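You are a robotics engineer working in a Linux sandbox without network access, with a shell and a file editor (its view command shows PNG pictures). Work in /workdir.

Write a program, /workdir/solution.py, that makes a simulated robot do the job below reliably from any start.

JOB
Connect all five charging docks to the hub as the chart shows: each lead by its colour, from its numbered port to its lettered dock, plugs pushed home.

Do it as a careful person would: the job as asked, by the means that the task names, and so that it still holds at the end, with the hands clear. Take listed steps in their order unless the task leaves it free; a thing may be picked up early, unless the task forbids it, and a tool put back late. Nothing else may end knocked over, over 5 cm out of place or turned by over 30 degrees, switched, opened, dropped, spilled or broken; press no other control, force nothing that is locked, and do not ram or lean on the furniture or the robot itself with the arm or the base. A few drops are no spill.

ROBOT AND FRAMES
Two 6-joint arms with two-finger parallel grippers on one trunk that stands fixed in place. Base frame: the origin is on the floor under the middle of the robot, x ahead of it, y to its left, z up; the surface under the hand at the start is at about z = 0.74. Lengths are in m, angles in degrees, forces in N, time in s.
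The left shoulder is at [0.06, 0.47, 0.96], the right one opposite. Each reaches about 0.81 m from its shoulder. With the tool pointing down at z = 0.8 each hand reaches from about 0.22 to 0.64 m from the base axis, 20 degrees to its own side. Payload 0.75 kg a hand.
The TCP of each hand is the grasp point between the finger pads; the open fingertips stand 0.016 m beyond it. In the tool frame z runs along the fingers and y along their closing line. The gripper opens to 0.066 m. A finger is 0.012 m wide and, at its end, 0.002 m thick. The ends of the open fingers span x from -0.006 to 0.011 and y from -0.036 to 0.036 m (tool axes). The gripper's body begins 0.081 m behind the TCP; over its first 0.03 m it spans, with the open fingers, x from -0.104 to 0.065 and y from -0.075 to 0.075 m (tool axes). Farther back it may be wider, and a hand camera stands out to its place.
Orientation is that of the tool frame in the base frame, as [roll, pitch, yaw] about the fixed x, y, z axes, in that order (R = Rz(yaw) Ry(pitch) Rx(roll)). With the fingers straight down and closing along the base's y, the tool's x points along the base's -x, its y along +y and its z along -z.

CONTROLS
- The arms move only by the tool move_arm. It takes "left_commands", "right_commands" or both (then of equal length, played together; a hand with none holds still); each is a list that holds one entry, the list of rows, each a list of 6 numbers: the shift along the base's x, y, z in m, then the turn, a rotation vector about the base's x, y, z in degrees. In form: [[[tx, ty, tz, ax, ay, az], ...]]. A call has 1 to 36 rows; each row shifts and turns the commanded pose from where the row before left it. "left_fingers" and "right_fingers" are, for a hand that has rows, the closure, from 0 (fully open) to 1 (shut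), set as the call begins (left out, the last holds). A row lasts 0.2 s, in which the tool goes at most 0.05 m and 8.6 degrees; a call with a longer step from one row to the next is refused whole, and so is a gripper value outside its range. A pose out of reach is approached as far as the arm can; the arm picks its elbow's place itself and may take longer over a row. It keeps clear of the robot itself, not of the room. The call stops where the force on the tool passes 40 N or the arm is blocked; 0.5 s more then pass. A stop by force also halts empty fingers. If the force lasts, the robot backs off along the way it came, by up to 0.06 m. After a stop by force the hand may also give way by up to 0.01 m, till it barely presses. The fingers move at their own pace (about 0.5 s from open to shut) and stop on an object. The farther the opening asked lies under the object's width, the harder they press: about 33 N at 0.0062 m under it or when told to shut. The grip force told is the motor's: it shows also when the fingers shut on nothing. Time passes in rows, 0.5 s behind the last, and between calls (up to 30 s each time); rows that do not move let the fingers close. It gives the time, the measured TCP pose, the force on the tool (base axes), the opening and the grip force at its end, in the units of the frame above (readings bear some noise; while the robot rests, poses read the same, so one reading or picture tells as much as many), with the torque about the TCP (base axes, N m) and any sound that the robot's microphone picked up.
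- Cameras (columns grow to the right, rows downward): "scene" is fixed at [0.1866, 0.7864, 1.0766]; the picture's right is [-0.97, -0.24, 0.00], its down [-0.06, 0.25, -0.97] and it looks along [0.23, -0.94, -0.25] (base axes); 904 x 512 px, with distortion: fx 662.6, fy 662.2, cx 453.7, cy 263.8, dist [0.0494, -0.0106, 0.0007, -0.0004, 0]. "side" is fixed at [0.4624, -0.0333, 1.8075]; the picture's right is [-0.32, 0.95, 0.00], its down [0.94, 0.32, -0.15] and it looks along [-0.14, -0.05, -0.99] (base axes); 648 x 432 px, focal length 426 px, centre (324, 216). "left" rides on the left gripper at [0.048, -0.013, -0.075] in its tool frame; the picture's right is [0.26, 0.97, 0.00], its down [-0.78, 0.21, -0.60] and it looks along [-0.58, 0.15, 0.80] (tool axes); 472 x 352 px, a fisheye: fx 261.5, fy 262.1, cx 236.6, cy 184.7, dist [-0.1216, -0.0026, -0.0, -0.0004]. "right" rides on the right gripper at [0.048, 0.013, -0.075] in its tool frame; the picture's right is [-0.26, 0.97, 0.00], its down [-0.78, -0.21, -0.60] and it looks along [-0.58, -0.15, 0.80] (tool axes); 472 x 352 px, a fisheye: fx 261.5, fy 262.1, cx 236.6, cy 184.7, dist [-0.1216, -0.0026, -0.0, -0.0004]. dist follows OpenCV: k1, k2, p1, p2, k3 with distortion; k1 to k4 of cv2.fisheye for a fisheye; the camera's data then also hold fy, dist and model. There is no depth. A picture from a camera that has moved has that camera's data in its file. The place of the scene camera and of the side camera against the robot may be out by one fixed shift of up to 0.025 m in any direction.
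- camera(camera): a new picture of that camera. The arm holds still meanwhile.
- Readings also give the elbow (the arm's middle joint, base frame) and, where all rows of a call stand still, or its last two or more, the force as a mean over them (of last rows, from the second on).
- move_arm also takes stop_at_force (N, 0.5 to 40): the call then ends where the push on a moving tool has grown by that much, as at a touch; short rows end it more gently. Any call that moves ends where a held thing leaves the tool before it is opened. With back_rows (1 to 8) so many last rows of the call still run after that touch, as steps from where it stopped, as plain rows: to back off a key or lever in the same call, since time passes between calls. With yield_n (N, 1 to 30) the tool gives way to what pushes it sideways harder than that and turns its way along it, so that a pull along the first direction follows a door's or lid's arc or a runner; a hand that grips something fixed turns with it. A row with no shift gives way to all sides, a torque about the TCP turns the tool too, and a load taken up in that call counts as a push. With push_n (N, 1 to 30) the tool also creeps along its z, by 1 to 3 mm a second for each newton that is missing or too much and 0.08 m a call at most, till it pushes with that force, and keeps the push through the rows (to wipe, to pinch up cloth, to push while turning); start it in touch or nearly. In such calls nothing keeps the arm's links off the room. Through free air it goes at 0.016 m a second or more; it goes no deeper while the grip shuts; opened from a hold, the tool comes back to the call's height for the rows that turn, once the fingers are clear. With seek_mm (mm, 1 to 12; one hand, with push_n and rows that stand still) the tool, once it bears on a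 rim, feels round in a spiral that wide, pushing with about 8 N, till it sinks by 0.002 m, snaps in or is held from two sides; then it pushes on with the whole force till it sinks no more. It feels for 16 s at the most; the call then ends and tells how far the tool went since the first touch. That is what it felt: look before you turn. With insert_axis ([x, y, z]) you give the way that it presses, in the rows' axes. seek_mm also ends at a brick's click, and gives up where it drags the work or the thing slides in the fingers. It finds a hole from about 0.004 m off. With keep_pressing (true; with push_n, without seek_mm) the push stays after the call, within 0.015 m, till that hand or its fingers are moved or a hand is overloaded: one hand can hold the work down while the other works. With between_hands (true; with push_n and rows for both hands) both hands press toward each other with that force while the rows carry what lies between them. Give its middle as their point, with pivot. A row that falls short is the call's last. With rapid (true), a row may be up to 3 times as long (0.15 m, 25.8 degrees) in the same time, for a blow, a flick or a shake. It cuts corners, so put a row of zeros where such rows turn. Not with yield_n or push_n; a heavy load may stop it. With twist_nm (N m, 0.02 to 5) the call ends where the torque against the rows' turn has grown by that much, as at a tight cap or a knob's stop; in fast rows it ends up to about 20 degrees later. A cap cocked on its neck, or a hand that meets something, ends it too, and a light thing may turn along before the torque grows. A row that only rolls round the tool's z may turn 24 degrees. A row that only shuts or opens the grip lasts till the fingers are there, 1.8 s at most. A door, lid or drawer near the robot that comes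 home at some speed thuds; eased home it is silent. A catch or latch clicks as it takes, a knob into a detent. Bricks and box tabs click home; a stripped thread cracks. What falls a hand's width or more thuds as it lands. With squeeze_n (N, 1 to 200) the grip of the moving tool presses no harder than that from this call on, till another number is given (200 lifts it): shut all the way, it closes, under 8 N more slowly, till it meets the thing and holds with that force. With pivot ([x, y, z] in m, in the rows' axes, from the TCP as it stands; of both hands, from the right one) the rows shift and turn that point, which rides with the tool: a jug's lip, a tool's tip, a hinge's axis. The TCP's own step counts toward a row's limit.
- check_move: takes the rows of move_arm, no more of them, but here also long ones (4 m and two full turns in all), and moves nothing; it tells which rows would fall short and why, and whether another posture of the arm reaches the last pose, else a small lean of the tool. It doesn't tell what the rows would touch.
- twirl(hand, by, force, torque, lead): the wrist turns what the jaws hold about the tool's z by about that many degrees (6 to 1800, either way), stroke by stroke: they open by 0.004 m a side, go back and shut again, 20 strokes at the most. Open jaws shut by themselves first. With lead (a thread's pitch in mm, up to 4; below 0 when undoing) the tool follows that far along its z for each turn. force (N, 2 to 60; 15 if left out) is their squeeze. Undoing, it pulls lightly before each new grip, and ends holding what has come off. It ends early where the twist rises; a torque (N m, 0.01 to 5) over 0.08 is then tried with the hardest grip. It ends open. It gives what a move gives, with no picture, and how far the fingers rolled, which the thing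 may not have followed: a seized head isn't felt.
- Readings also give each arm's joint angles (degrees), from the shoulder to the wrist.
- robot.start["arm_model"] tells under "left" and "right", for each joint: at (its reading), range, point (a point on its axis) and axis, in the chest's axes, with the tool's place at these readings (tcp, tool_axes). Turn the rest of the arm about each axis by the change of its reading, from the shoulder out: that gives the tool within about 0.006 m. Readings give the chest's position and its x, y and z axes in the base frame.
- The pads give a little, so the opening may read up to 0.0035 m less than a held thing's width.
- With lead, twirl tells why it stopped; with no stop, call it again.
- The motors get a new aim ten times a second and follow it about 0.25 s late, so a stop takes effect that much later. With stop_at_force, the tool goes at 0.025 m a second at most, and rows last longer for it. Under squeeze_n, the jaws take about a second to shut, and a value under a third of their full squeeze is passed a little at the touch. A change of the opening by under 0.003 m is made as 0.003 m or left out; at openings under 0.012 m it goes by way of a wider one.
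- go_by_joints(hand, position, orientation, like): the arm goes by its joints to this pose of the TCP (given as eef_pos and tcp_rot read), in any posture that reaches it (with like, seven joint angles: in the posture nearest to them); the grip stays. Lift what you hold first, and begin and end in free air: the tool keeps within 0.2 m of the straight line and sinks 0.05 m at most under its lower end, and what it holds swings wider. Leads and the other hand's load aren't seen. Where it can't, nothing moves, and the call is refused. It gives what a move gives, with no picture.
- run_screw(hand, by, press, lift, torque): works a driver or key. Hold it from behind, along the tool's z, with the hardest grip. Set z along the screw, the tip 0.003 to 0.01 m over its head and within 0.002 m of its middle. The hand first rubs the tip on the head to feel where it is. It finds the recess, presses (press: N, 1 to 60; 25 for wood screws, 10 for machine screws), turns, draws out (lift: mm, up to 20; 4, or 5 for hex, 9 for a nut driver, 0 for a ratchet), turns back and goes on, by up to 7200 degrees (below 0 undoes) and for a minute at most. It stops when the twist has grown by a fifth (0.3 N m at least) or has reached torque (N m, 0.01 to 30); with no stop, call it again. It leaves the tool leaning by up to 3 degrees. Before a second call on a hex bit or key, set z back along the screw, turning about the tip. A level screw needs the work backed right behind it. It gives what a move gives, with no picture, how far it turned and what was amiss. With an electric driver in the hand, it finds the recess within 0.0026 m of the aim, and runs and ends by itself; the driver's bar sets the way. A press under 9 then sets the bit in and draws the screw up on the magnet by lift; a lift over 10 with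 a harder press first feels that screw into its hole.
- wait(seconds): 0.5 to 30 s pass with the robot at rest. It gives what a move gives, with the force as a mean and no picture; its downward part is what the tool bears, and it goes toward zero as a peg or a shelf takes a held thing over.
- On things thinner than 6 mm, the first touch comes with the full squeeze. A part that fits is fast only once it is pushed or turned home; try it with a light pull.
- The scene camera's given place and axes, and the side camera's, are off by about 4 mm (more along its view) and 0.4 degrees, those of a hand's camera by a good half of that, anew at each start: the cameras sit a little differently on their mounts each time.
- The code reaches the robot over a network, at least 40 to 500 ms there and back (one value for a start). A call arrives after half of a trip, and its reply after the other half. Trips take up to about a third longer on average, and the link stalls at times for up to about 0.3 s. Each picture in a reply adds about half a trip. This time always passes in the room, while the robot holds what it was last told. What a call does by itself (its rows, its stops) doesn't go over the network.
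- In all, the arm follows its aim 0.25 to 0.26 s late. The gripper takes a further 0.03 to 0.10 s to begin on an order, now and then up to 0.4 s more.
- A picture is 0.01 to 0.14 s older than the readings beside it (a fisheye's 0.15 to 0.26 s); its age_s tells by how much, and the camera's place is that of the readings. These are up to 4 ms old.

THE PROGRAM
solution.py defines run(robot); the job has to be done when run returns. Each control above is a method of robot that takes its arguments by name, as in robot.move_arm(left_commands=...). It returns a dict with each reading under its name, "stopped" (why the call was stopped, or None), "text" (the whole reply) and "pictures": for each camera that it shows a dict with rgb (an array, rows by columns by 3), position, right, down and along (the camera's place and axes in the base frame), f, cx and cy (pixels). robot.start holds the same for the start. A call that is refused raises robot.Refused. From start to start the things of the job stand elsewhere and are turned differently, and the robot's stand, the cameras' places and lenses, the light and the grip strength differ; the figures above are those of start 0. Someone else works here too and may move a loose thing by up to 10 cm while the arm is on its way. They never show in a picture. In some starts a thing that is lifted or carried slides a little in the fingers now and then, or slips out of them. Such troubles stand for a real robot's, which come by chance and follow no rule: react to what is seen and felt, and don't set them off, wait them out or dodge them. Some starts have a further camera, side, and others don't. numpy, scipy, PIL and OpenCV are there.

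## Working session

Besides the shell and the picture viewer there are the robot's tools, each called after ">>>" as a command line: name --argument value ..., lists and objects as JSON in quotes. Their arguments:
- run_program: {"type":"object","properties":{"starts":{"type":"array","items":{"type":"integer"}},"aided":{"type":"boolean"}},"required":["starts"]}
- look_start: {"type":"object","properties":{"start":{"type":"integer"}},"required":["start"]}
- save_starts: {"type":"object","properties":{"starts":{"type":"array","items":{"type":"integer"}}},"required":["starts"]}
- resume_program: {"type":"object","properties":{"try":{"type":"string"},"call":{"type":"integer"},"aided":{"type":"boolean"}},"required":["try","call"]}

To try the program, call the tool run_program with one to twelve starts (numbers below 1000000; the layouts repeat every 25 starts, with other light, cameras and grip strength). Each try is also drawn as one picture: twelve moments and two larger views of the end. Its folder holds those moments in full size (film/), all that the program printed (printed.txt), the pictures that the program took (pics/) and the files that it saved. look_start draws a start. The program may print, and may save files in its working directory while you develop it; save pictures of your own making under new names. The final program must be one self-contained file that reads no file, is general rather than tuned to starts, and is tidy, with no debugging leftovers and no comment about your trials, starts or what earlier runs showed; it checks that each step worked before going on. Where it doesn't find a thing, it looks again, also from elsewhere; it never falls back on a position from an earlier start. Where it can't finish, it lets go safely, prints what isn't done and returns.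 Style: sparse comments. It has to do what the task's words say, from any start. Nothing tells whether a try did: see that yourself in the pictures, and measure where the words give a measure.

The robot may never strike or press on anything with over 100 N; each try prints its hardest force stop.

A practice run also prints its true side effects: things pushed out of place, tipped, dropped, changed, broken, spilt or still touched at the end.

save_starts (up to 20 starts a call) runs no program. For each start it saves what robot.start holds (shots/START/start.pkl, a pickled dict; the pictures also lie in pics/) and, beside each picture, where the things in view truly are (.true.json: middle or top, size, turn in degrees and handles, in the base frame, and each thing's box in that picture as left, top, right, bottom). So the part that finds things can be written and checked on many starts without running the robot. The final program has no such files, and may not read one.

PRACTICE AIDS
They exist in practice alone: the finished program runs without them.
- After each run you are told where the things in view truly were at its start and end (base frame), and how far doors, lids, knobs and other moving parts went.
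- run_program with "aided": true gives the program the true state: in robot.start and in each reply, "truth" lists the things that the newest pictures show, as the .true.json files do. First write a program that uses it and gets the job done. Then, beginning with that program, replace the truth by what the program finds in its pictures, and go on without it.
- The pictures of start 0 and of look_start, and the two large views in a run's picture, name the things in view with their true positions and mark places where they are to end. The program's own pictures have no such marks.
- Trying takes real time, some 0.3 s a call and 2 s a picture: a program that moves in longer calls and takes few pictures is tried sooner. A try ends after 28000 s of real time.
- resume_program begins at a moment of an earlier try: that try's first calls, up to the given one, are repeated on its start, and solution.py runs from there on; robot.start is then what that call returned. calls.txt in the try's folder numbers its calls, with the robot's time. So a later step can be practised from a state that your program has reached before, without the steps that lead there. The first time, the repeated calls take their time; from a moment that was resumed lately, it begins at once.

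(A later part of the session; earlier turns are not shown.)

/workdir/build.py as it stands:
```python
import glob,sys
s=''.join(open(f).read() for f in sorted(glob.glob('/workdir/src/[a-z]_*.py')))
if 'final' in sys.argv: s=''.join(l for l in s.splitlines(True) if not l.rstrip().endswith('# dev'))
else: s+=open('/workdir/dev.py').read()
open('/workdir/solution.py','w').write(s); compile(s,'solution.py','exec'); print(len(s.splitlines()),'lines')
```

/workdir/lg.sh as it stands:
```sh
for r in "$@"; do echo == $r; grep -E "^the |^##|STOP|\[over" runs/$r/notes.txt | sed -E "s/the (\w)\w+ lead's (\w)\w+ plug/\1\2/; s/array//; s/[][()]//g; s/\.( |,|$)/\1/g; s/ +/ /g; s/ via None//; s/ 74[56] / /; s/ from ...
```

View /workdir/runs/027_start118/film.png

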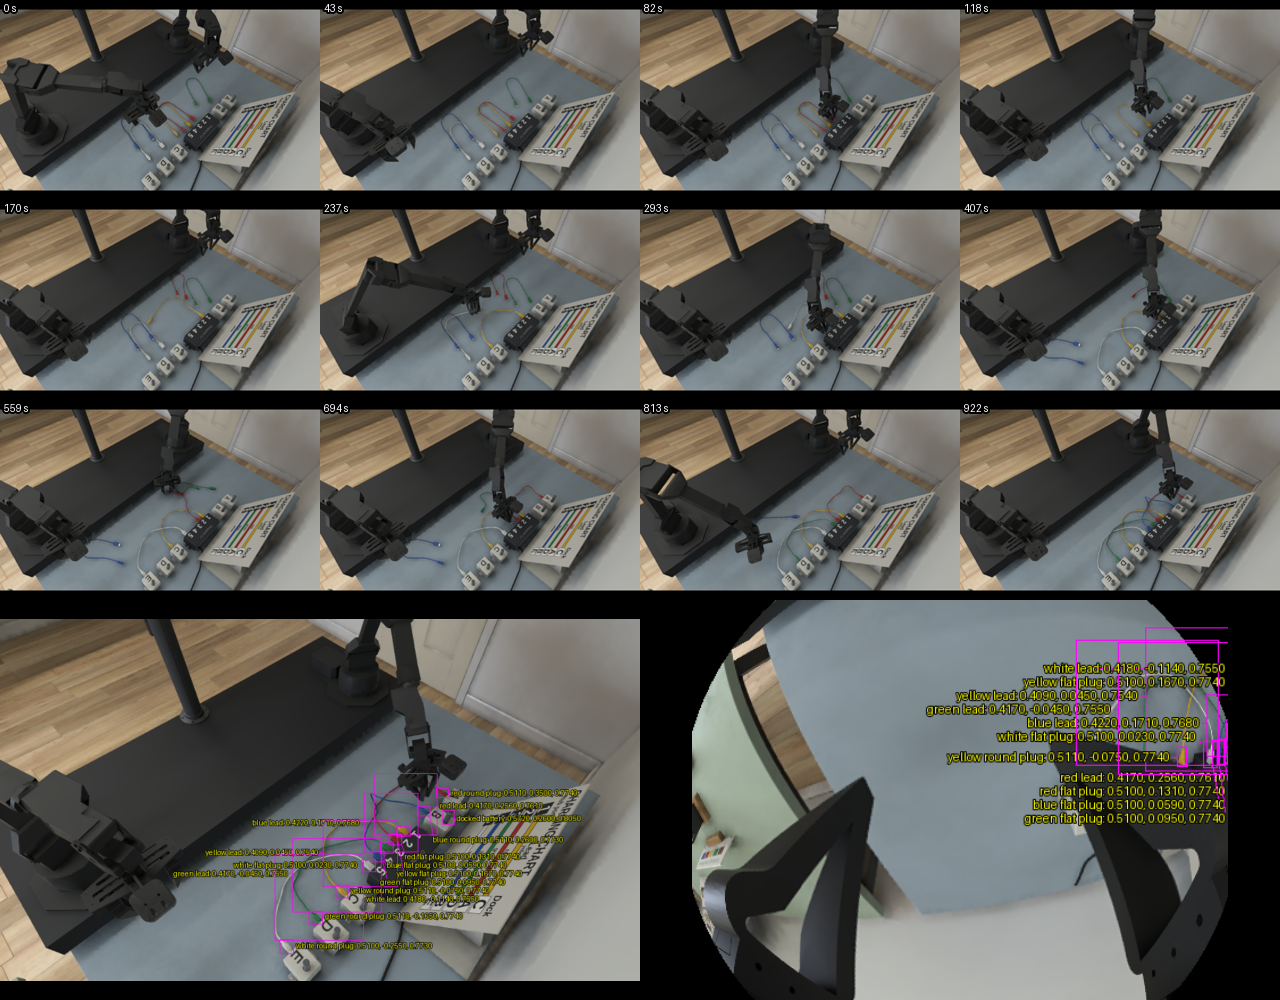

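```bash
cd /workdir; rm -rf src_v7; cp -r src src_v7; python3 build.py
```

```text
2235 lines
```

>>> run_program --starts '[131,143,140,128,132,125,126,127]' --aided false

```text
start 131: the program ran to its end; ended at 845 s after 547 calls; force stops 0; side effects: none; picture: runs/028_start131/film.png
truly, at the start (base frame, m): red lead middle [0.283, 0.036, 0.742]; red flat plug middle [0.366, 0.129, 0.745], turned -63.0 degrees; red round plug middle [0.407, 0.049, 0.746], turned -63.0 degrees; blue lead middle [0.33, -0.301, 0.742]; blue flat plug middle [0.453, -0.327, 0.745], turned -123.0 degrees; blue round plug middle [0.404, -0.403, 0.746], turned -123.0 degrees; yellow lead middle [0.32, -0.104, 0.742]; yellow flat plug middle [0.401, -0.009, 0.745], turned -61.0 degrees; yellow round plug middle [0.444, -0.087, 0.746], turned -61.0 degrees; green lead middle [0.323, 0.364, 0.742]; green flat plug middle [0.442, 0.327, 0.745], turned -128.0 degrees; green round plug middle [0.386, 0.256, 0.746], turned -128.0 degrees; white lead middle [0.273, -0.175, 0.743]; white flat plug middle [0.339, -0.069, 0.745], turned -53.0 degrees; white round plug middle [0.394, -0.14, 0.746], turned -53.0 degrees; docked battery middle [0.572, -0.175, 0.805], turned -90.0 degrees
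truly, at the end (base frame, m): red lead middle [0.432, 0.139, 0.757]; red flat plug middle [0.51, 0.031, 0.774], turned -90.0 degrees; red round plug middle [0.511, 0.25, 0.773], turned -90.0 degrees; blue lead middle [0.427, 0.078, 0.766]; blue flat plug middle [0.51, -0.041, 0.774], turned -90.0 degrees; blue round plug middle [0.511, 0.16, 0.774], turned -89.0 degrees; yellow lead middle [0.41, -0.055, 0.753]; yellow flat plug middle [0.511, 0.067, 0.774], turned -90.0 degrees; yellow round plug middle [0.511, -0.175, 0.774], turned -90.0 degrees; green lead middle [0.413, -0.134, 0.758]; green flat plug middle [0.511, -0.005, 0.774], turned -90.0 degrees; white lead middle [0.418, -0.217, 0.756]; white flat plug middle [0.51, -0.078, 0.774], turned -90.0 degrees; white round plug middle [0.511, -0.355, 0.773], turned -89.0 degrees; docked battery middle [0.572, -0.355, 0.805], turned -90.0 degrees; docked battery middle [0.572, -0.265, 0.805], turned -90.0 degrees
64 the white lead's flat plug is not where it was
68 the white lead's flat plug is not where it was
74 the white lead's flat plug is not where it was
78 the white lead's round plug is not where it was
262 the white lead's flat plug is not where it was
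845 calls 547 time 845.3 cpu 79.592144801

start 143: the program ran to its end; ended at 1006 s after 671 calls; force stops 0; side effects: none; picture: runs/028_start143/film.png
truly, at the start (base frame, m): red lead middle [0.362, 0.081, 0.743]; red flat plug middle [0.472, 0.134, 0.745], turned -87.0 degrees; red round plug middle [0.485, 0.044, 0.746], turned -89.0 degrees; blue lead middle [0.273, -0.13, 0.742]; blue flat plug middle [0.395, -0.104, 0.745], turned -99.0 degrees; blue round plug middle [0.382, -0.193, 0.746], turned -99.0 degrees; yellow lead middle [0.362, 0.056, 0.742]; yellow flat plug middle [0.485, 0.09, 0.745], turned -94.0 degrees; yellow round plug middle [0.471, 0.001, 0.746], turned -94.0 degrees; green lead middle [0.342, 0.321, 0.742]; green flat plug middle [0.466, 0.305, 0.745], turned -118.0 degrees; green round plug middle [0.424, 0.225, 0.746], turned -118.0 degrees; white lead middle [0.349, -0.131, 0.743]; white flat plug middle [0.466, -0.097, 0.745], turned -92.0 degrees; white round plug middle [0.464, -0.187, 0.746], turned -92.0 degrees; docked battery middle [0.572, -0.075, 0.805], turned -90.0 degrees
truly, at the end (base frame, m): red lead middle [0.425, 0.25, 0.768]; red flat plug middle [0.511, 0.131, 0.774], turned -90.0 degrees; red round plug middle [0.511, 0.35, 0.774], turned -89.0 degrees; blue lead middle [0.421, 0.167, 0.769]; blue flat plug middle [0.511, 0.059, 0.774], turned -90.0 degrees; blue round plug middle [0.511, 0.26, 0.774], turned -90.0 degrees; yellow lead middle [0.409, 0.046, 0.754]; yellow flat plug middle [0.51, 0.167, 0.774], turned -89.0 degrees; yellow round plug middle [0.511, -0.075, 0.774], turned -90.0 degrees; green lead middle [0.413, -0.035, 0.757]; green flat plug middle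 [0.51, 0.095, 0.774], turned -89.0 degrees; green round plug middle [0.511, -0.165, 0.773], turned -90.0 degrees; white lead middle [0.418, -0.114, 0.755]; white flat plug middle [0.51, 0.023, 0.774], turned -90.0 degrees; white round plug middle [0.511, -0.255, 0.773], turned -90.0 degrees; docked battery middle [0.572, 0.35, 0.805], turned -90.0 degrees
637 the white lead's round plug does not go into its socket
1006 calls 671 time 1005.9 cpu 84.398684094

start 140: the program ran to its end; ended at 647 s after 472 calls; force stops 0; side effects: none; picture: runs/028_start140/film.png
truly, at the start (base frame, m): red lead middle [0.299, 0.109, 0.743]; red flat plug middle [0.41, 0.169, 0.745], turned -83.0 degrees; red round plug middle [0.419, 0.08, 0.746], turned -84.0 degrees; blue lead middle [0.325, -0.34, 0.742]; blue flat plug middle [0.447, -0.37, 0.745], turned -125.0 degrees; blue round plug middle [0.396, -0.444, 0.746], turned -125.0 degrees; yellow lead middle [0.318, -0.049, 0.744]; yellow flat plug middle [0.423, 0.018, 0.745], turned -78.0 degrees; yellow round plug middle [0.442, -0.071, 0.746], turned -79.0 degrees; green lead middle [0.368, 0.158, 0.742]; green flat plug middle [0.487, 0.199, 0.745], turned -92.0 degrees; green round plug middle [0.484, 0.109, 0.746], turned -92.0 degrees; white lead middle [0.306, -0.125, 0.742]; white flat plug middle [0.429, -0.147, 0.745], turned -119.0 degrees; white round plug middle [0.383, -0.224, 0.746], turned -121.0 degrees; docked battery middle [0.572, 0.16, 0.805], turned -90.0 degrees
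truly, at the end (base frame, m): red lead middle [0.431, 0.14, 0.757]; red flat plug middle [0.51, 0.031, 0.774], turned -90.0 degrees; red round plug middle [0.51, 0.25, 0.774], turned -90.0 degrees; blue lead middle [0.427, 0.078, 0.767]; blue flat plug middle [0.51, -0.041, 0.774], turned -90.0 degrees; blue round plug middle [0.511, 0.16, 0.774], turned -90.0 degrees; yellow lead middle [0.41, -0.056, 0.753]; yellow flat plug middle [0.51, 0.067, 0.774], turned -90.0 degrees; yellow round plug middle [0.511, -0.175, 0.774], turned -90.0 degrees; green lead middle [0.413, -0.134, 0.757]; green flat plug middle [0.51, -0.005, 0.774], turned -90.0 degrees; green round plug middle [0.511, -0.265, 0.774], turned -90.0 degrees; white lead middle [0.418, -0.216, 0.756]; white flat plug middle [0.51, -0.077, 0.774], turned -90.0 degrees; white round plug middle [0.511, -0.355, 0.774], turned -90.0 degrees; docked battery middle [0.572, -0.355, 0.805], turned -90.0 degrees
647 calls 472 time 646.8 cpu 64.166283051

start 128: the program ran to its end; ended at 793 s after 486 calls; force stops 0; side effects: none; picture: runs/028_start128/film.png
truly, at the start (base frame, m): red lead middle [0.259, 0.095, 0.743]; red flat plug middle [0.384, 0.104, 0.745], turned -106.0 degrees; red round plug middle [0.357, 0.019, 0.746], turned -108.0 degrees; blue lead middle [0.346, -0.32, 0.744]; blue flat plug middle [0.472, -0.34, 0.745], turned -120.0 degrees; blue round plug middle [0.424, -0.414, 0.746], turned -122.0 degrees; yellow lead middle [0.357, 0.081, 0.742]; yellow flat plug middle [0.475, 0.104, 0.745], turned -104.0 degrees; yellow round plug middle [0.468, 0.014, 0.746], turned -100.0 degrees; green lead middle [0.36, 0.344, 0.742]; green flat plug middle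 [0.482, 0.375, 0.745], turned -97.0 degrees; green round plug middle [0.471, 0.286, 0.746], turned -97.0 degrees; white lead middle [0.34, -0.256, 0.742]; white flat plug middle [0.437, -0.175, 0.745], turned -72.0 degrees; white round plug middle [0.465, -0.261, 0.746], turned -73.0 degrees; docked battery middle [0.572, -0.265, 0.805], turned -90.0 degrees
truly, at the end (base frame, m): red lead middle [0.432, 0.164, 0.766]; red flat plug middle [0.51, 0.031, 0.774], turned -90.0 degrees; red round plug middle [0.511, 0.25, 0.774], turned -90.0 degrees; blue lead middle [0.427, 0.078, 0.767]; blue flat plug middle [0.51, -0.041, 0.774], turned -90.0 degrees; blue round plug middle [0.511, 0.16, 0.774], turned -90.0 degrees; yellow lead middle [0.41, -0.055, 0.753]; yellow flat plug middle [0.51, 0.067, 0.774], turned -90.0 degrees; yellow round plug middle [0.511, -0.175, 0.773], turned -90.0 degrees; green lead middle [0.413, -0.132, 0.758]; green flat plug middle [0.511, -0.005, 0.774], turned -90.0 degrees; green round plug middle [0.511, -0.265, 0.774], turned -90.0 degrees; white lead middle [0.418, -0.216, 0.754]; white flat plug middle [0.51, -0.077, 0.774], turned -90.0 degrees; white round plug middle [0.51, -0.355, 0.773], turned -91.0 degrees; docked battery middle [0.572, -0.355, 0.805], turned -90.0 degrees
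714 the green lead's round plug is not where it was
793 calls 486 time 793.0 cpu 67.665206397

start 132: the program ran to its end; ended at 660 s after 493 calls; force stops 0; side effects: none; picture: runs/028_start132/film.png
truly, at the start (base frame, m): red lead middle [0.334, 0.077, 0.743]; red flat plug middle [0.444, 0.137, 0.745], turned -83.0 degrees; red round plug middle [0.455, 0.048, 0.746], turned -85.0 degrees; blue lead middle [0.313, -0.343, 0.742]; blue flat plug middle [0.438, -0.339, 0.745], turned -109.0 degrees; blue round plug middle [0.408, -0.424, 0.746], turned -109.0 degrees; yellow lead middle [0.321, 0.04, 0.742]; yellow flat plug middle [0.434, 0.094, 0.745], turned -84.0 degrees; yellow round plug middle [0.442, 0.004, 0.746], turned -85.0 degrees; green lead middle [0.282, 0.227, 0.742]; green flat plug middle [0.402, 0.262, 0.745], turned -94.0 degrees; green round plug middle [0.395, 0.173, 0.746], turned -94.0 degrees; white lead middle [0.325, -0.124, 0.742]; white flat plug middle [0.437, -0.068, 0.745], turned -84.0 degrees; white round plug middle [0.446, -0.158, 0.746], turned -84.0 degrees; docked battery middle [0.572, 0.16, 0.805], turned -90.0 degrees
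truly, at the end (base frame, m): red lead middle [0.432, 0.139, 0.758]; red flat plug middle [0.511, 0.031, 0.774], turned -90.0 degrees; red round plug middle [0.511, 0.25, 0.774], turned -90.0 degrees; blue lead middle [0.426, 0.079, 0.767]; blue flat plug middle [0.51, -0.041, 0.774], turned -91.0 degrees; blue round plug middle [0.511, 0.16, 0.774], turned -90.0 degrees; yellow lead middle [0.41, -0.055, 0.754]; yellow flat plug middle [0.51, 0.067, 0.774], turned -89.0 degrees; yellow round plug middle [0.511, -0.175, 0.774], turned -90.0 degrees; green lead middle [0.413, -0.135, 0.757]; green flat plug middle [0.51, -0.005, 0.774], turned -90.0 degrees; green round plug middle [0.511, -0.265, 0.774], turned -90.0 degrees; white lead middle [0.418, -0.216, 0.756]; white flat plug middle [0.51, -0.078, 0.773], turned -90.0 degrees; white round plug middle [0.511, -0.355, 0.774], turned -90.0 degrees; docked battery middle [0.572, -0.355, 0.805], turned -90.0 degrees
660 calls 493 time 660.1 cpu 69.568421251

start 125: the program ran to its end; ended at 859 s after 495 calls; force stops 0; side effects: none; picture: runs/028_start125/film.png
truly, at the start (base frame, m): red lead middle [0.288, 0.119, 0.742]; red flat plug middle [0.413, 0.122, 0.745], turned -109.0 degrees; red round plug middle [0.383, 0.037, 0.746], turned -109.0 degrees; blue lead middle [0.261, -0.404, 0.742]; blue flat plug middle [0.369, -0.341, 0.745], turned -81.0 degrees; blue round plug middle [0.384, -0.43, 0.746], turned -81.0 degrees; yellow lead middle [0.306, -0.061, 0.742]; yellow flat plug middle [0.43, -0.044, 0.745], turned -103.0 degrees; yellow round plug middle [0.409, -0.132, 0.746], turned -103.0 degrees; green lead middle [0.273, 0.232, 0.742]; green flat plug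 middle [0.385, 0.288, 0.745], turned -85.0 degrees; green round plug middle [0.394, 0.198, 0.746], turned -85.0 degrees; white lead middle [0.285, -0.197, 0.742]; white flat plug middle [0.41, -0.184, 0.745], turned -105.0 degrees; white round plug middle [0.387, -0.271, 0.746], turned -105.0 degrees; docked battery middle [0.572, -0.315, 0.805], turned -90.0 degrees
truly, at the end (base frame, m): red lead middle [0.433, 0.09, 0.758]; red flat plug middle [0.51, -0.019, 0.774], turned -90.0 degrees; red round plug middle [0.511, 0.2, 0.774], turned -90.0 degrees; blue lead middle [0.427, 0.028, 0.766]; blue flat plug middle [0.51, -0.091, 0.774], turned -90.0 degrees; blue round plug middle [0.511, 0.11, 0.773], turned -89.0 degrees; yellow lead middle [0.41, -0.106, 0.753]; yellow flat plug middle [0.51, 0.017, 0.774], turned -90.0 degrees; yellow round plug middle [0.511, -0.225, 0.774], turned -90.0 degrees; green lead middle [0.413, -0.183, 0.758]; green flat plug middle [0.51, -0.055, 0.774], turned -90.0 degrees; green round plug middle [0.511, -0.315, 0.774], turned -90.0 degrees; white lead middle [0.418, -0.266, 0.756]; white flat plug middle [0.51, -0.127, 0.774], turned -90.0 degrees; white round plug middle [0.511, -0.405, 0.774], turned -90.0 degrees; docked battery middle [0.572, -0.405, 0.805], turned -90.0 degrees
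243 a cable lies across the blue lead's flat plug
426 the red lead's round plug has to be taken another way
477 a cable lies across the blue lead's flat plug
859 calls 495 time 859.0 cpu 69.184685615

start 126: the program ran to its end; ended at 792 s after 624 calls; force stops 0; side effects: none; picture: runs/028_start126/film.png
truly, at the start (base frame, m): red lead middle [0.353, 0.127, 0.743]; red flat plug middle [0.474, 0.134, 0.745], turned -111.0 degrees; red round plug middle [0.454, 0.045, 0.746], turned -108.0 degrees; blue lead middle [0.326, -0.411, 0.742]; blue flat plug middle [0.451, -0.407, 0.745], turned -109.0 degrees; blue round plug middle [0.422, -0.492, 0.746], turned -109.0 degrees; yellow lead middle [0.345, 0.017, 0.742]; yellow flat plug middle [0.47, -0.004, 0.745], turned -122.0 degrees; yellow round plug middle [0.422, -0.08, 0.746], turned -122.0 degrees; green lead middle [0.311, 0.236, 0.742]; green flat plug middle [0.435, 0.222, 0.745], turned -118.0 degrees; green round plug middle [0.391, 0.136, 0.746], turned -118.0 degrees; white lead middle [0.276, -0.253, 0.742]; white flat plug middle [0.395, -0.214, 0.745], turned -93.0 degrees; white round plug middle [0.391, -0.304, 0.746], turned -93.0 degrees; docked battery middle [0.572, -0.315, 0.805], turned -90.0 degrees
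truly, at the end (base frame, m): red lead middle [0.431, 0.089, 0.758]; red flat plug middle [0.51, -0.019, 0.774], turned -90.0 degrees; red round plug middle [0.511, 0.2, 0.773], turned -90.0 degrees; blue lead middle [0.426, 0.029, 0.768]; blue flat plug middle [0.51, -0.091, 0.773], turned -91.0 degrees; blue round plug middle [0.511, 0.11, 0.774], turned -90.0 degrees; yellow lead middle [0.41, -0.105, 0.753]; yellow flat plug middle [0.51, 0.017, 0.774], turned -90.0 degrees; yellow round plug middle [0.511, -0.225, 0.774], turned -90.0 degrees; green lead middle [0.413, -0.185, 0.756]; green flat plug middle [0.51, -0.055, 0.773], turned -90.0 degrees; green round plug middle [0.511, -0.315, 0.773], turned -90.0 degrees; white lead middle [0.418, -0.266, 0.755]; white flat plug middle [0.51, -0.127, 0.773], turned -90.0 degrees; white round plug middle [0.511, -0.405, 0.774], turned -90.0 degrees; docked battery middle [0.572, -0.405, 0.805], turned -90.0 degrees
393 the red lead's round plug has to be taken another way
468 the red lead's round plug does not go into its socket
576 the green lead's round plug is not where it was
792 calls 624 time 792.2 cpu 75.463231035

start 127: the program ran to its end; ended at 670 s after 465 calls; force stops 0; side effects: none; picture: runs/028_start127/film.png
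truly, at the start (base frame, m): red lead middle [0.305, 0.114, 0.742]; red flat plug middle [0.43, 0.119, 0.745], turned -109.0 degrees; red round plug middle [0.401, 0.034, 0.746], turned -109.0 degrees; blue lead middle [0.342, -0.426, 0.742]; blue flat plug middle [0.431, -0.338, 0.745], turned -67.0 degrees; blue round plug middle [0.467, -0.421, 0.746], turned -67.0 degrees; yellow lead middle [0.334, -0.073, 0.742]; yellow flat plug middle [0.444, -0.013, 0.745], turned -83.0 degrees; yellow round plug middle [0.455, -0.103, 0.746], turned -83.0 degrees; green lead middle [0.275, 0.259, 0.742]; green flat plug middle [0.397, 0.287, 0.745], turned -98.0 degrees; green round plug middle [0.384, 0.198, 0.746], turned -98.0 degrees; white lead middle [0.332, -0.268, 0.742]; white flat plug middle [0.442, -0.207, 0.745], turned -82.0 degrees; white round plug middle [0.455, -0.296, 0.746], turned -82.0 degrees; docked battery middle [0.572, 0.16, 0.805], turned -90.0 degrees
truly, at the end (base frame, m): red lead middle [0.432, 0.141, 0.758]; red flat plug middle [0.51, 0.031, 0.774], turned -90.0 degrees; red round plug middle [0.511, 0.25, 0.774], turned -90.0 degrees; blue lead middle [0.427, 0.079, 0.767]; blue flat plug middle [0.51, -0.041, 0.774], turned -91.0 degrees; blue round plug middle [0.511, 0.16, 0.774], turned -90.0 degrees; yellow lead middle [0.41, -0.056, 0.753]; yellow flat plug middle [0.51, 0.067, 0.774], turned -90.0 degrees; yellow round plug middle [0.511, -0.175, 0.774], turned -90.0 degrees; green lead middle [0.413, -0.135, 0.757]; green flat plug middle [0.51, -0.005, 0.774], turned -90.0 degrees; green round plug middle [0.511, -0.265, 0.775], turned -90.0 degrees; white lead middle [0.418, -0.216, 0.756]; white flat plug middle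 [0.51, -0.077, 0.774], turned -90.0 degrees; white round plug middle [0.511, -0.355, 0.774], turned -90.0 degrees; docked battery middle [0.572, -0.355, 0.805], turned -90.0 degrees
218 a cable lies across the blue lead's flat plug
670 calls 465 time 669.8 cpu 65.875365942
```

```bash
cd /workdir; bash lg.sh 028_start131; sed -n 1,75p runs/028_start131/notes.txt | grep -v "view" | cut -c1-200; grep -n "gap green" runs/028_start131/notes.txt
```

```text
== 028_start131

wf 5 R15 337 -70 36 via 276, 30, 38
## wf is not where it was
wf 5 R15 387 -142 37 via 396, -220, 0
## wf is not where it was
wf 5 R8 336 -71 36 via 276, 30, 38
## wf is not where it was
wr E R15 336 -70 36 via 276, 30, 36
## wr is not where it was
wr E R15 389 -142 36 via 396, -220, 0 @0
yf 1 R22 397 -11 28 via 316, 60, 33 @1
yf 1 L22 318 63 47 via 356, 0, 8 @2
rr A L22 406 46 28 via 436, 100, 0 @3
yf 1 L22 357 1 12 @4
yr C R22 438 -89 27 @5
wf 5 R22 340 -66 32
## wf is not where it was
wf 5 R22 395 -100 24 @6
bf 4 R28 450 -329 -33 via 316, -400, 45 @7
wr E R22 397 -219 3 @8
rf 2 L28 362 127 28 @9
gr D L8 380 254 -37 via 356, 290, -25 @10
rr A L22 433 100 28 @11
bf 4 R0 315 -399 43 via 316, -70, 53 @12
br B R22 400 -404 -35 via 316, -140, 0 @13
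bf 4 R22 314 -73 16 @14
br B R15 318 -139 8 via 316, -20, -70 @15
br B L22 313 -26 -76 @16
gr D L8 355 291 -25 via 316, 80, -49 @17
gf 3 L15 438 323 -39 via 316, 150, 0 @18
gr D L34 314 83 -16 via 291, -140, -32 @19
gf 3 L40 316 146 -8 @20
gr D R22 291 -141 -36 @21
## calls 547 time 845.3 cpu 79.6

  dock 86 0.7 10.7 0.8893261 [-0.   0.2  0. ]
  dock 32 0.4 0.0 0.29174438 [0.  0.3 0. ]
  dock 60 0.1 2.1 0 [ 0.  -0.2  0. ]
  dock 40 0.7 11.2 0.9117378 [-0.   0.3  0. ]
  dock 51 0.2 3.2 0.50855345 [-0.  -0.1  0. ]
  dock 70 0.6 11.5 0.8944536 [-0.  -0.2  0. ]
swaps 0.1 (np.int64(4), np.int64(0)) 0.66423494
swaps 0.1 (np.int64(0), np.int64(4)) 0.8759452
swaps 0.3 (np.int64(2), np.int64(4)) 0.81918365
swaps 0.3 (np.int64(2), np.int64(3)) 0.8915509
  dock 69 0.0 0.2 0.30591017 [0.  0.4 0. ]
  dock 86 0.1 0.0 0.32936272 [-0.   0.4  0. ]
  dock 64 0.0 0.2 0.4065159 [0.  0.4 0. ]
  dock 86 0.1 1.5 0.46428174 [0.  0.4 0. ]
  dock 86 0.0 0.6 0.35633937 [0.  0.4 0. ]
  dock 32 0.3 0.1 0.72091943 [ 0.  -0.3  0. ]
  dock 42 0.5 8.9 0.8507023 [ 0.  -0.3  0. ]
  dock 69 0.1 1.4 0.48744914 [ 0.  -0.3  0. ]
  dock 86 0.8 10.0 0.883367 [-0.  -0.4  0. ]
labels [77. 95. 74. 92. 80. 86. 70. 92. 74. 90. 81. 88. 62. 92. 72. 90. 73. 88. 73. 87.]
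swaps 0.3 (np.int64(0), np.int64(2)) 0.9
swaps 0.3 (np.int64(0), np.int64(3)) 0.9
crossing yellow white [(25, -14, -2.63)]
the white lead's flat plug 5 right 15 from [337. -70. 745.] 36 via (array([276.,  30.]), 38)
  locate flat score 0.78 det 5.9 share 0.91 clutter 16 [334.9 -70.5 745.5] 37.1 roll 0.0 moved [-2.1 -0.5  0.5]
## the white lead's flat plug is not where it was
the white lead's flat plug 5 right 15 from [ 387. -142.  745.] 37 via (array([ 396., -220.]), 0)
## the white lead's flat plug is not where it was
the white lead's flat plug 5 right 8 from [336. -71. 745.] 36 via (array([276.,  30.]), 38)
  locate flat score 0.71 det 6.0 share 0.91 clutter 54 [334.6 -71.2 746. ] 37.2 roll 0.0 moved [-1.4 -0.2  1. ]
## the white lead's flat plug is not where it was
the white lead's round plug E right 15 from [336. -70. 745.] 36 via (array([276.,  30.]), 36)
## the white lead's round plug is not where it was
the white lead's round plug E right 15 from [ 389. -142.  746.] 36 via (array([ 396., -220.]), 0)
  locate round score 0.81 det 5.8 share 0.93 clutter 29 [ 389.2 -142.3  746.4] 37.0 roll 0.0 moved [ 0.2 -0.3  0.4]
  locate round score 0.79 det 8.6 share 0.91 clutter 33 [ 389.  -142.4  746.8] 36.8 roll 0.0 moved [-1.  -0.4  0.8]
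  cover 0
  down [-1.1 -1.5 -0.7] [-8.7 -8.4 10.7]
  eased [4.4 3.6 3.2] [-2.3 -2.5  1. ]
  down [-0.2 -0.1 -0.6] [-0.2  0.2  5. ]
  inspect share 0.64 [ 0.8 -0.1  0.3 -0.1 -0.3  0.6] w 10.7
      [over 0]
the yellow lead's flat plug 1 right 22 from [397. -11. 745.] 28 via (array([316.,  60.]), 33)
  locate flat score 0.89 det 5.7 share 0.94 clutter 0 [396.  -10.8 745. ] 28.6 roll 0.0 moved [-1.   0.2 -0. ]
  locate flat score 0.89 det 8.5 share 0.94 clutter 0 [395.8 -10.7 745.2] 28.9 roll 0.0 moved [-0.2  0.3  0.2]
  cover 0
  down [-0.4  0.5 -0.6] [-0.2 -2.2  6.4]
  inspect share 0.88 [ 0.5 -0.2  0.5 -0.4 -1.1  1.1] w 16.0
427:  gap green flat share 0.83 colour 1.00 [-0.3 -0.   0.7]
450:  gap green round share 0.89 colour 1.00 [ 0.8 -0.2  0.1]
457:  gap green round share 0.85 colour 1.00 [ 0.8 -0.1  0.1]
465:  gap green flat share 0.82 colour 1.00 [0.2 0.4 0.5]
```

View /workdir/runs/028_start131/film.png

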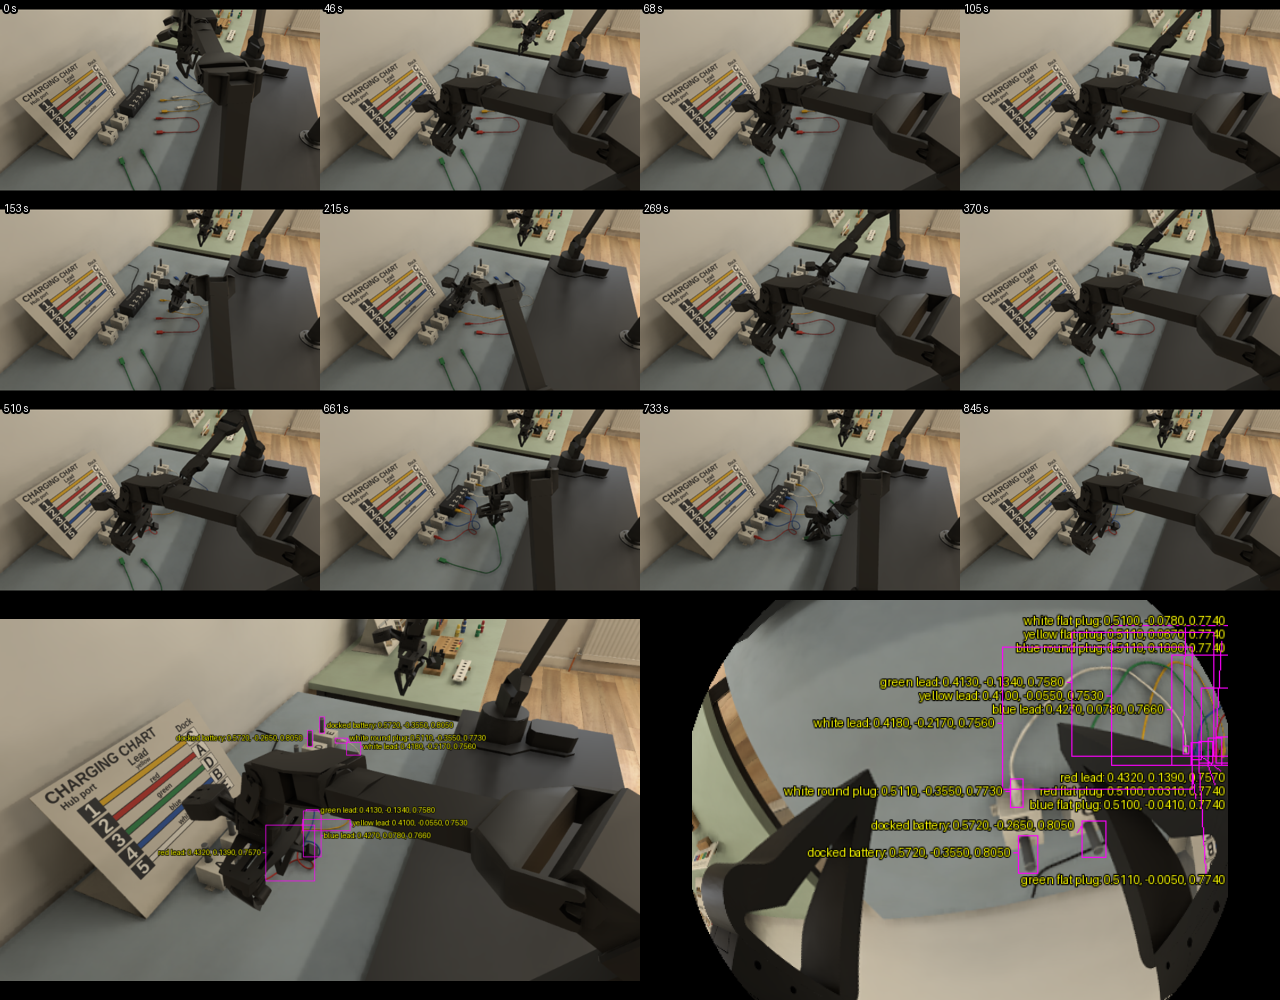

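```bash
cd /workdir; cat src/e_plugs.py; grep -n "" runs/028_start131/notes.txt | sed -n 30,62p | cut -c1-170; cat v2.py
```

```text
# ---------------------------------------------------------------- plugs

# Tints as log(red / green), log(blue / green), against the table's.
TINTS = {"red": (1.18, -0.17), "yellow": (0.31, -1.35), "green": (-0.72, -0.52), "blue": (-0.39, 0.53),
         "white": (0.09, -0.1)}


def turned(*rings):
    """A body of revolution about x, from (x, radius) in mm."""
    angles = np.arange(20) * 18 * DEG
    return np.array([(x, r * np.cos(a), r * np.sin(a)) for x, r in rings for a in angles]) * MM


class Shape:
    """A plug, from the middle of its grip; its tip points along x."""

    def __init__(self, grip, tip, width, height, rise):
        self.grip, self.tip, self.width, self.lift, self.rise = grip, X * tip * MM, width * MM, height * MM / 2, rise
        self.bodies = [grip, turned((-14, 3.95), (-23, 2.85))]
        self.stub = turned((-23, 2), (-38, 2))
        self.rear = np.minimum(grip, (-8 * MM, 1, 1))
        self.travel = (tip - 14.4) * MM

    def lying(self, x, y, yaw, roll=0.0):
        return frame((x, y, TABLE + self.lift + 0.4 * self.width * abs(np.sin(roll))), rot(yaw * Z) @ rot(roll * X))


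ROUNDING = 1.5 * unit(np.array([step for step in np.ndindex(3, 3, 3) if step != (1, 1, 1)]) - 1.0)
SHAPES = {"flat": Shape((box((-12.3, -6.8, -3.15), (12.3, 6.8, 3.15))[:, None] + ROUNDING).reshape(-1, 3) * MM, 21.4, 17, 10, 0.1),
          "round": Shape(turned((-14.2, 5.1), (-13.5, 5.8), (-8, 6.2), (8, 6.2), (13.5, 5.8), (14.2, 5.1)), 20.2, 12, 12, 0.3)}


def tint(rgb, neutral):
    level = np.log((rgb + 5) / (neutral + 5))
    return level[..., ::2] - level[..., 1:2]


def likeness(rgb, neutral, colour):
    """How surely, from 0 to 1, pixels have a lead's colour."""
    shade, wanted = tint(rgb, neutral), np.array(TINTS[colour], np.float32)
    share, size = shade @ wanted / (wanted @ wanted), np.linalg.norm(shade, axis=-1)
    lit = ramp(rgb.max(-1) / neutral.max(-1), 0.2, 0.32)
    if colour == "white":
        return ramp(share, 0.2, 0.55) * ramp(size, 0.42, 0.3) * ramp(rgb[..., 1] / neutral[..., 1], 0.33, 0.45)
    return ramp(share, 0.22, 0.5) * ramp(share * np.linalg.norm(wanted) / (size + 1e-6), 0.82, 0.92) * lit


class Sighting:
    def __init__(self, colour, kind, pose, score, detail):
        self.colour, self.kind, self.pose, self.score, self.detail = colour, kind, pose, score, detail

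    @property
    def place(self):
        return self.pose[:3, 3]

    @property
    def trust(self):
        return (self.score - 0.45) * min(self.detail, 5)


class Plan:
    """A view of the table before the row, redrawn from above at the height of lying plugs, a millimetre to a pixel."""
    CORNER = np.array([0.15, -0.62, TABLE + 5.5 * MM])
    GRID = np.moveaxis(np.mgrid[:450, :1240, :1][..., 0], 0, -1) * MM + CORNER

    def __init__(self, view, front, standing):
        self.view = view
        uv = view.project(self.GRID)
        self.rgb = rgb = sample(view.rgb, uv)
        distance = np.linalg.norm(self.GRID - view.eye, axis=-1)
        self.detail = np.float32((view.eye[2] - TABLE) ** 0.5 / distance ** 1.5)
        self.valid = sample(view.free * ~view.cover(standing, 1), uv) > 0.99
        self.valid &= (self.detail > 1.5) & (view.eye[2] - TABLE > 0.25 * distance) & (self.GRID[..., 0] < front + 0.01)
        bare = rgb[self.valid & (self.GRID[..., 0] > 0.24) & (np.abs(self.GRID[..., 1]) < 0.45)]
        self.neutral = np.median(bare[::7], axis=0) if len(bare) > 1500 else None
        self.colours = {colour: np.zeros(self.valid.shape, np.float32) for colour in TINTS}
        if self.neutral is None:
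            self.valid[:] = False
            return
        around = np.float32(cv2.medianBlur(np.where(self.valid[..., None], rgb, self.neutral).astype(np.uint8), 61))
        for colour, layer in self.colours.items():
            layer[self.valid] = likeness(rgb[self.valid], around[self.valid] if colour == "white" else self.neutral, colour)
        fringes = cv2.dilate(np.maximum(self.colours["red"], self.colours["yellow"]), np.ones((7, 7)))
        lighter = rgb[..., 0] / (around[..., 0] + 1) + 0.3 * ramp(self.detail, 3, 4.2)
        self.colours["white"] *= ramp(lighter, 0.88, 1.08) * ramp(fringes, 0.5, 0.1)

    @classmethod
    def cells(cls, points):
        return (np.asarray(points)[..., 1::-1] - cls.CORNER[1::-1]) / MM

    def at(self, layer, points):
        return sample(np.float32(layer), self.cells(points))

    def overlooks(self, sighting):
        """Whether a plug would show here at least as well as it did."""
        ring = transform(sighting.pose, box((-36, -12, 0), (20, 12, 0)) * MM)
        return self.at(self.valid, ring).min() > 0.99 and self.at(self.detail, sighting.place) > min(3.5, sighting.detail)

    def crossings(self, first, second):
        """Where two leads cross, each place with a value: above 0 if the first runs unbroken, below 0 if the second."""
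        layers = [blur(self.colours[colour], 1.5) for colour in (first, second)]
        cells = np.argwhere(np.min([cv2.dilate(layer, np.ones((15, 15))) for layer in layers], axis=0) > 0.3)[:, ::-1]
        if not len(cells):
            return []
        angles, found = np.arange(0, 180, 7.5) * DEG, []
        ways = np.c_[np.cos(angles), np.sin(angles)]
        rays = ways[:, None, None] * np.array([[-14, -11, -8], [8, 11, 14]])[..., None]
        runs = np.array([sample(layer, cells[:, None, None, None] + rays).mean(3).prod(2) ** 0.5 for layer in layers])
        clarity = runs.max(2).prod(0) * ramp(np.abs(np.sin(np.subtract(*angles[runs.argmax(2)]))), 0.2, 0.6)
        while clarity.max() > 0.1:
            best = clarity.argmax()
            grid = cells[best] + np.moveaxis(np.mgrid[-12:12.1:0.5, -12:12.1:0.5], 0, -1) @ ways[runs[:, best].argmax(1)]
            contrast = sample(self.rgb, grid)
            contrast -= np.median(contrast, axis=(0, 1))
            looks = [np.average(contrast, (0, 1), sample(layer, grid) ** 3 + 1e-6) for layer in layers]
            one, other = np.moveaxis(contrast @ np.linalg.pinv(looks), -1, 0)[:, 10:-10, 10:-10]
            lead = np.clip(one.max(1).min(), 0, 1) - np.clip(other.max(0).min(), 0, 1)
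            found.append((self.GRID[cells[best, 1], cells[best, 0], :2], float(lead * ramp(clarity[best], 0.1, 0.4))))
            clarity[np.linalg.norm(cells - cells[best], axis=1) < 25] = 0
        return found

    def stencils(self, shape, pose, half, shaded):
        """Where a plug at this pose shows, with or without its shaded side, and a band round it."""
        whole, lit = np.zeros((2, 6 * half + 3, 6 * half + 3), np.uint8)
        for body in shape.bodies + [shape.stub]:
            rays = transform(pose, body) - self.view.eye
            hits = self.view.eye + rays * (self.CORNER[2] - self.view.eye[2]) / rays[:, 2:]
            corners = np.int32(3 * (self.cells(hits) - self.cells(pose[:3, 3]) + half) + 1.5)
            cv2.fillConvexPoly(whole, cv2.convexHull(corners), 1)
            cv2.fillConvexPoly(lit, cv2.convexHull(corners[shaded | (body[:, 2] > 0.4 * body[:, 2].max())]), 1)
        band = cv2.dilate(whole, np.ones((37, 37))) - whole
        return [cv2.resize(np.float32(mask), (2 * half + 1,) * 2, interpolation=cv2.INTER_AREA) for mask in (lit, band)]

    def plugs(self, colour):
        """The plugs of a colour that lie in sight, surest first."""
        half, slack, layer, found = 46, 10, self.colours[colour], []
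        hidden = np.max([~self.valid] + [other for other in self.colours.values() if other is not layer], axis=0)
        evidence = np.pad(np.maximum(layer, 0.4 * hidden), half + slack, constant_values=0.4)
        thickness = blur(layer, 7) * (blur(layer, 3) > 0.7)
        cable = cv2.dilate(layer, np.ones((3, 3)))
        yaws = np.arange(0, 360, 4) * DEG
        rays = np.c_[np.cos(yaws), np.sin(yaws), 0 * yaws][:, None] * np.arange(16, 37)[:, None] * -MM
        for _ in range(5):
            row, column = np.unravel_index(thickness.argmax(), thickness.shape)
            if thickness[row, column] < 0.35:
                break
            cv2.circle(thickness, (int(column), int(row)), 20, 0, -1)
            window = evidence[row:, column:][:2 * (half + slack) + 1, :2 * (half + slack) + 1]

            def trial(kind, yaw):
                pose = SHAPES[kind].lying(*self.GRID[row, column, :2], yaw)
                lit, band = self.stencils(SHAPES[kind], pose, half, colour != "white")
                inside, outside = (cv2.matchTemplate(window, mask, cv2.TM_CCORR) for mask in (lit, band))
                scores = inside / (lit.sum() + outside)
                step = np.array(np.unravel_index(scores.argmax(), scores.shape)) - slack
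                return Sighting(colour, kind, shifted(pose, np.r_[step, 0] * MM), scores.max(), self.detail[row, column])

            tails = self.at(cable, self.GRID[row, column] + rays).mean(1)
            if tails.max() > 0.45:
                rough = [max((trial(kind, yaws[tails.argmax()] + turn * DEG) for turn in range(-24, 25, 8)),
                             key=lambda s: s.score) for kind in SHAPES]
                found.append(max((trial(s.kind, heading(s.pose) + turn * DEG) for s in rough for turn in (-3, 0, 3)),
                                 key=lambda s: s.score))
        found = sorted((s for s in found if s.score > 0.58), key=lambda s: -s.score)
        return [s for k, s in enumerate(found) if all(np.linalg.norm(s.place - t.place) > 16 * MM for t in found[:k])]


def contour(view, shape, pose):
    """Points on the plug's silhouette, with their tangents and outward directions."""
    bodies, pieces = [transform(pose, body) for body in shape.bodies + [shape.stub]], []
    for index, body in enumerate(bodies[:-1]):
        ring = view.outline(body)
        ring = np.vstack([ring, ring[:1]])
        way = np.r_[0, np.cumsum(np.linalg.norm(np.diff(view.project(ring), axis=0), axis=1))]
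        marks = np.linspace(0, way[-1], int(np.clip(way[-1] / 3, 12, 60)), endpoint=False)
        points, ahead = (np.stack([np.interp(marks + k, way, ring[:, axis], period=way[-1]) for axis in range(3)], 1)
                         for k in (0, 0.5))
        clear = view.free * ~view.cover(bodies[:index] + bodies[index + 1:], 2)
        sight = unit(points - view.eye)
        outward = sight - unit(body.mean(0) - view.eye)
        pieces.append(np.stack([points, unit(ahead - points), outward])[:, sample(clear, view.project(points)) > 0.99])
    return np.concatenate(pieces, 1)


def fit_plug(view, neutral, colour, kind, expected, spread, start=None, reaches=(7, 5, 3, 2, 2)):
    """Fits a plug's pose to its silhouette; spread is the doubt along and about its own axes.

    Gives the pose and the share of the silhouette that fits.
    """
    pose, prior, share = expected if start is None else start, np.diag(np.asarray(spread) ** -2.0), 0
    soft = 16 * np.sqrt(view.rgb)
    for reach in reaches:
        points, tangents, outward = contour(view, SHAPES[kind], pose)
        if len(points) < 12:
            return expected, 0
        uv, normal = view.normals(points, tangents, outward)
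        steps, lines = across(uv, normal, reach)
        profile = sample(soft, lines).mean(0)
        own = likeness((profile / 16) ** 2, neutral, colour)
        beyond = 1 - np.roll(own, -9, 1)
        if colour == "white":
            beyond = np.maximum(beyond, 0.7 * ramp(np.roll(profile, 9, 1) / (np.roll(profile, -9, 1) + 1), 1.05, 1.2)[..., 0])
        change = 4 * np.linalg.norm(gaussian_filter1d(profile, 2.5, axis=1, order=1), axis=2)
        offset, height = peak(steps, change * gaussian_filter1d(np.roll(own, 9, 1) * beyond, 3), reach)
        target, local = uv + offset[:, None] * normal, transform(inverse(pose), points)
        for _ in range(3):
            residual, gradient = view.misfit(transform(pose, local), target, normal)
            gradient = gradient @ pose[:3, :3]
            jacobian = np.c_[gradient, np.cross(local, gradient)]
            weight = np.minimum(height / 5, 1) ** 2 * robust(residual, 0.7 * reach)
            away = twist(np.eye(4), inverse(expected) @ pose)
            step = -np.linalg.solve((jacobian.T * weight) @ jacobian + prior, jacobian.T @ (weight * residual) + prior @ away)
            pose = pose @ twisted(np.eye(4), step)
        share = weight.mean()
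    return pose, share
30:swaps 0.3 (np.int64(0), np.int64(2)) 0.9
31:swaps 0.3 (np.int64(0), np.int64(3)) 0.9
32:      [view 9 call 25 t 51 right fit 0.73]
33:      [view 10 call 27 t 53 right fit 0.78]
34:      [view 11 call 29 t 56 right fit 0.77]
35:crossing yellow white [(25, -14, -2.63)]
36:the white lead's flat plug 5 right 15 from [337. -70. 745.] 36 via (array([276.,  30.]), 38)
37:      [view 12 call 31 t 61 right fit 0.69]
38:  locate flat score 0.78 det 5.9 share 0.91 clutter 16 [334.9 -70.5 745.5] 37.1 roll 0.0 moved [-2.1 -0.5  0.5]
39:      [view 13 call 33 t 64 right fit 0.68]
40:## the white lead's flat plug is not where it was
41:the white lead's flat plug 5 right 15 from [ 387. -142.  745.] 37 via (array([ 396., -220.]), 0)
42:      [view 14 call 35 t 68 right fit 0.73]
43:## the white lead's flat plug is not where it was
44:the white lead's flat plug 5 right 8 from [336. -71. 745.] 36 via (array([276.,  30.]), 38)
45:      [view 15 call 37 t 72 right fit 0.73]
46:  locate flat score 0.71 det 6.0 share 0.91 clutter 54 [334.6 -71.2 746. ] 37.2 roll 0.0 moved [-1.4 -0.2  1. ]
47:      [view 16 call 39 t 74 right fit 0.70]
48:## the white lead's flat plug is not where it was
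49:the white lead's round plug E right 15 from [336. -70. 745.] 36 via (array([276.,  30.]), 36)
50:      [view 17 call 41 t 78 right fit 0.73]
51:## the white lead's round plug is not where it was
52:the white lead's round plug E right 15 from [ 389. -142.  746.] 36 via (array([ 396., -220.]), 0)
53:      [view 18 call 43 t 82 right fit 0.73]
54:  locate round score 0.81 det 5.8 share 0.93 clutter 29 [ 389.2 -142.3  746.4] 37.0 roll 0.0 moved [ 0.2 -0.3  0.4]
55:      [view 19 call 45 t 84 right fit 0.75]
56:  locate round score 0.79 det 8.6 share 0.91 clutter 33 [ 389.  -142.4  746.8] 36.8 roll 0.0 moved [-1.  -0.4  0.8]
57:  cover 0
58:  down [-1.1 -1.5 -0.7] [-8.7 -8.4 10.7]
59:  eased [4.4 3.6 3.2] [-2.3 -2.5  1. ]
60:  down [-0.2 -0.1 -0.6] [-0.2  0.2  5. ]
61:      [view 20 call 54 t 96 right fit 0.72]
62:  inspect share 0.64 [ 0.8 -0.1  0.3 -0.1 -0.3  0.6] w 10.7
exec(open('/workdir/lib.py').read())
ims=[]
for a in sys.argv[1:]:
    run,idx=a.split(':'); D=load(run)
    for i in idx.split(','): ims.append(draw(D['views'][int(i)],1.0,None,f'{run[4:]}:{i}'))
show(ims,3)
```

```bash
cd /workdir; python3 v2.py 028_start131:12,13,14,16,17,19; cat lib.py | head -60
```

```text
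import pickle,time,sys,glob,re
for f in sorted(glob.glob('/workdir/src/[a-z]_*.py')): exec(compile(open(f).read(),f,'exec'))
np.set_printoptions(precision=1,suppress=True,linewidth=200)
def note(*a): pass
def keep(*a): pass
def mark(*a): pass
class Rb: pass
OFF={0:-.05,1:-.05,16:-.05,23:-.05,9:-.1,10:.05,20:.05,12:.1,18:.1}
def load(run): return pickle.load(open(glob.glob(f'/workdir/runs/{run}*/log.pkl')[0] if not run[-1].isdigit() or '_' not in run else f'/workdir/runs/{run}/log.pkl','rb'))
def getview(d):
    v=View(d['pic'],d['mount']); v.free[v.cover(fingers(np.eye(4),d['width']),3)]=0; v.pose=d['pose']; v.tracked=d['tracked']; v.q=d['q']; return v
def draw(d,k=1.0,crop=None,txt='',marks=True):
    v=getview(d); im=cv2.resize(v.rgb[...,::-1],None,fx=k,fy=k,interpolation=cv2.INTER_CUBIC); im=(np.clip(im/255,0,1)**0.75*255).astype(np.uint8)
    for c,kind,pose in d['marks']*marks:
        for u in v.project(np.vstack([contour(v,SHAPES[kind],pose)[0],transform(pose,SHAPES[kind].tip)])): cv2.circle(im,((u+0.5)*k-0.5).round().astype(int),0 if k<2 else 1,(255,0,255),-1)
    if crop: im=im[int(crop[1]*k):int(crop[3]*k),int(crop[0]*k):int(crop[2]*k)]
    im=np.ascontiguousarray(im[::-1,::-1]); cv2.putText(im,str(txt),(4,16),0,0.55,(0,255,255),2); return im
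def show(ims,n=3,name='b'):
    ims=list(ims); ims+= [ims[0]*0]*(-len(ims)%n)
    cv2.imwrite(f'/workdir/v/{name}.png',np.vstack([np.hstack(ims[k:k+n]) for k in range(0,len(ims),n)]))
def plugtruth(d): return {tuple(t['name'].split()[:2]):t for t in d['truth'] or [] if 'plug' in t['name']}
def getplan(d):
    v=getview(d); pl=d['places']; st=[b+p for part,p in zip([Hub]+[Dock]*5,pl) for b in part.BODIES]; return Plan(v,pl[:,0].min(),st)
```

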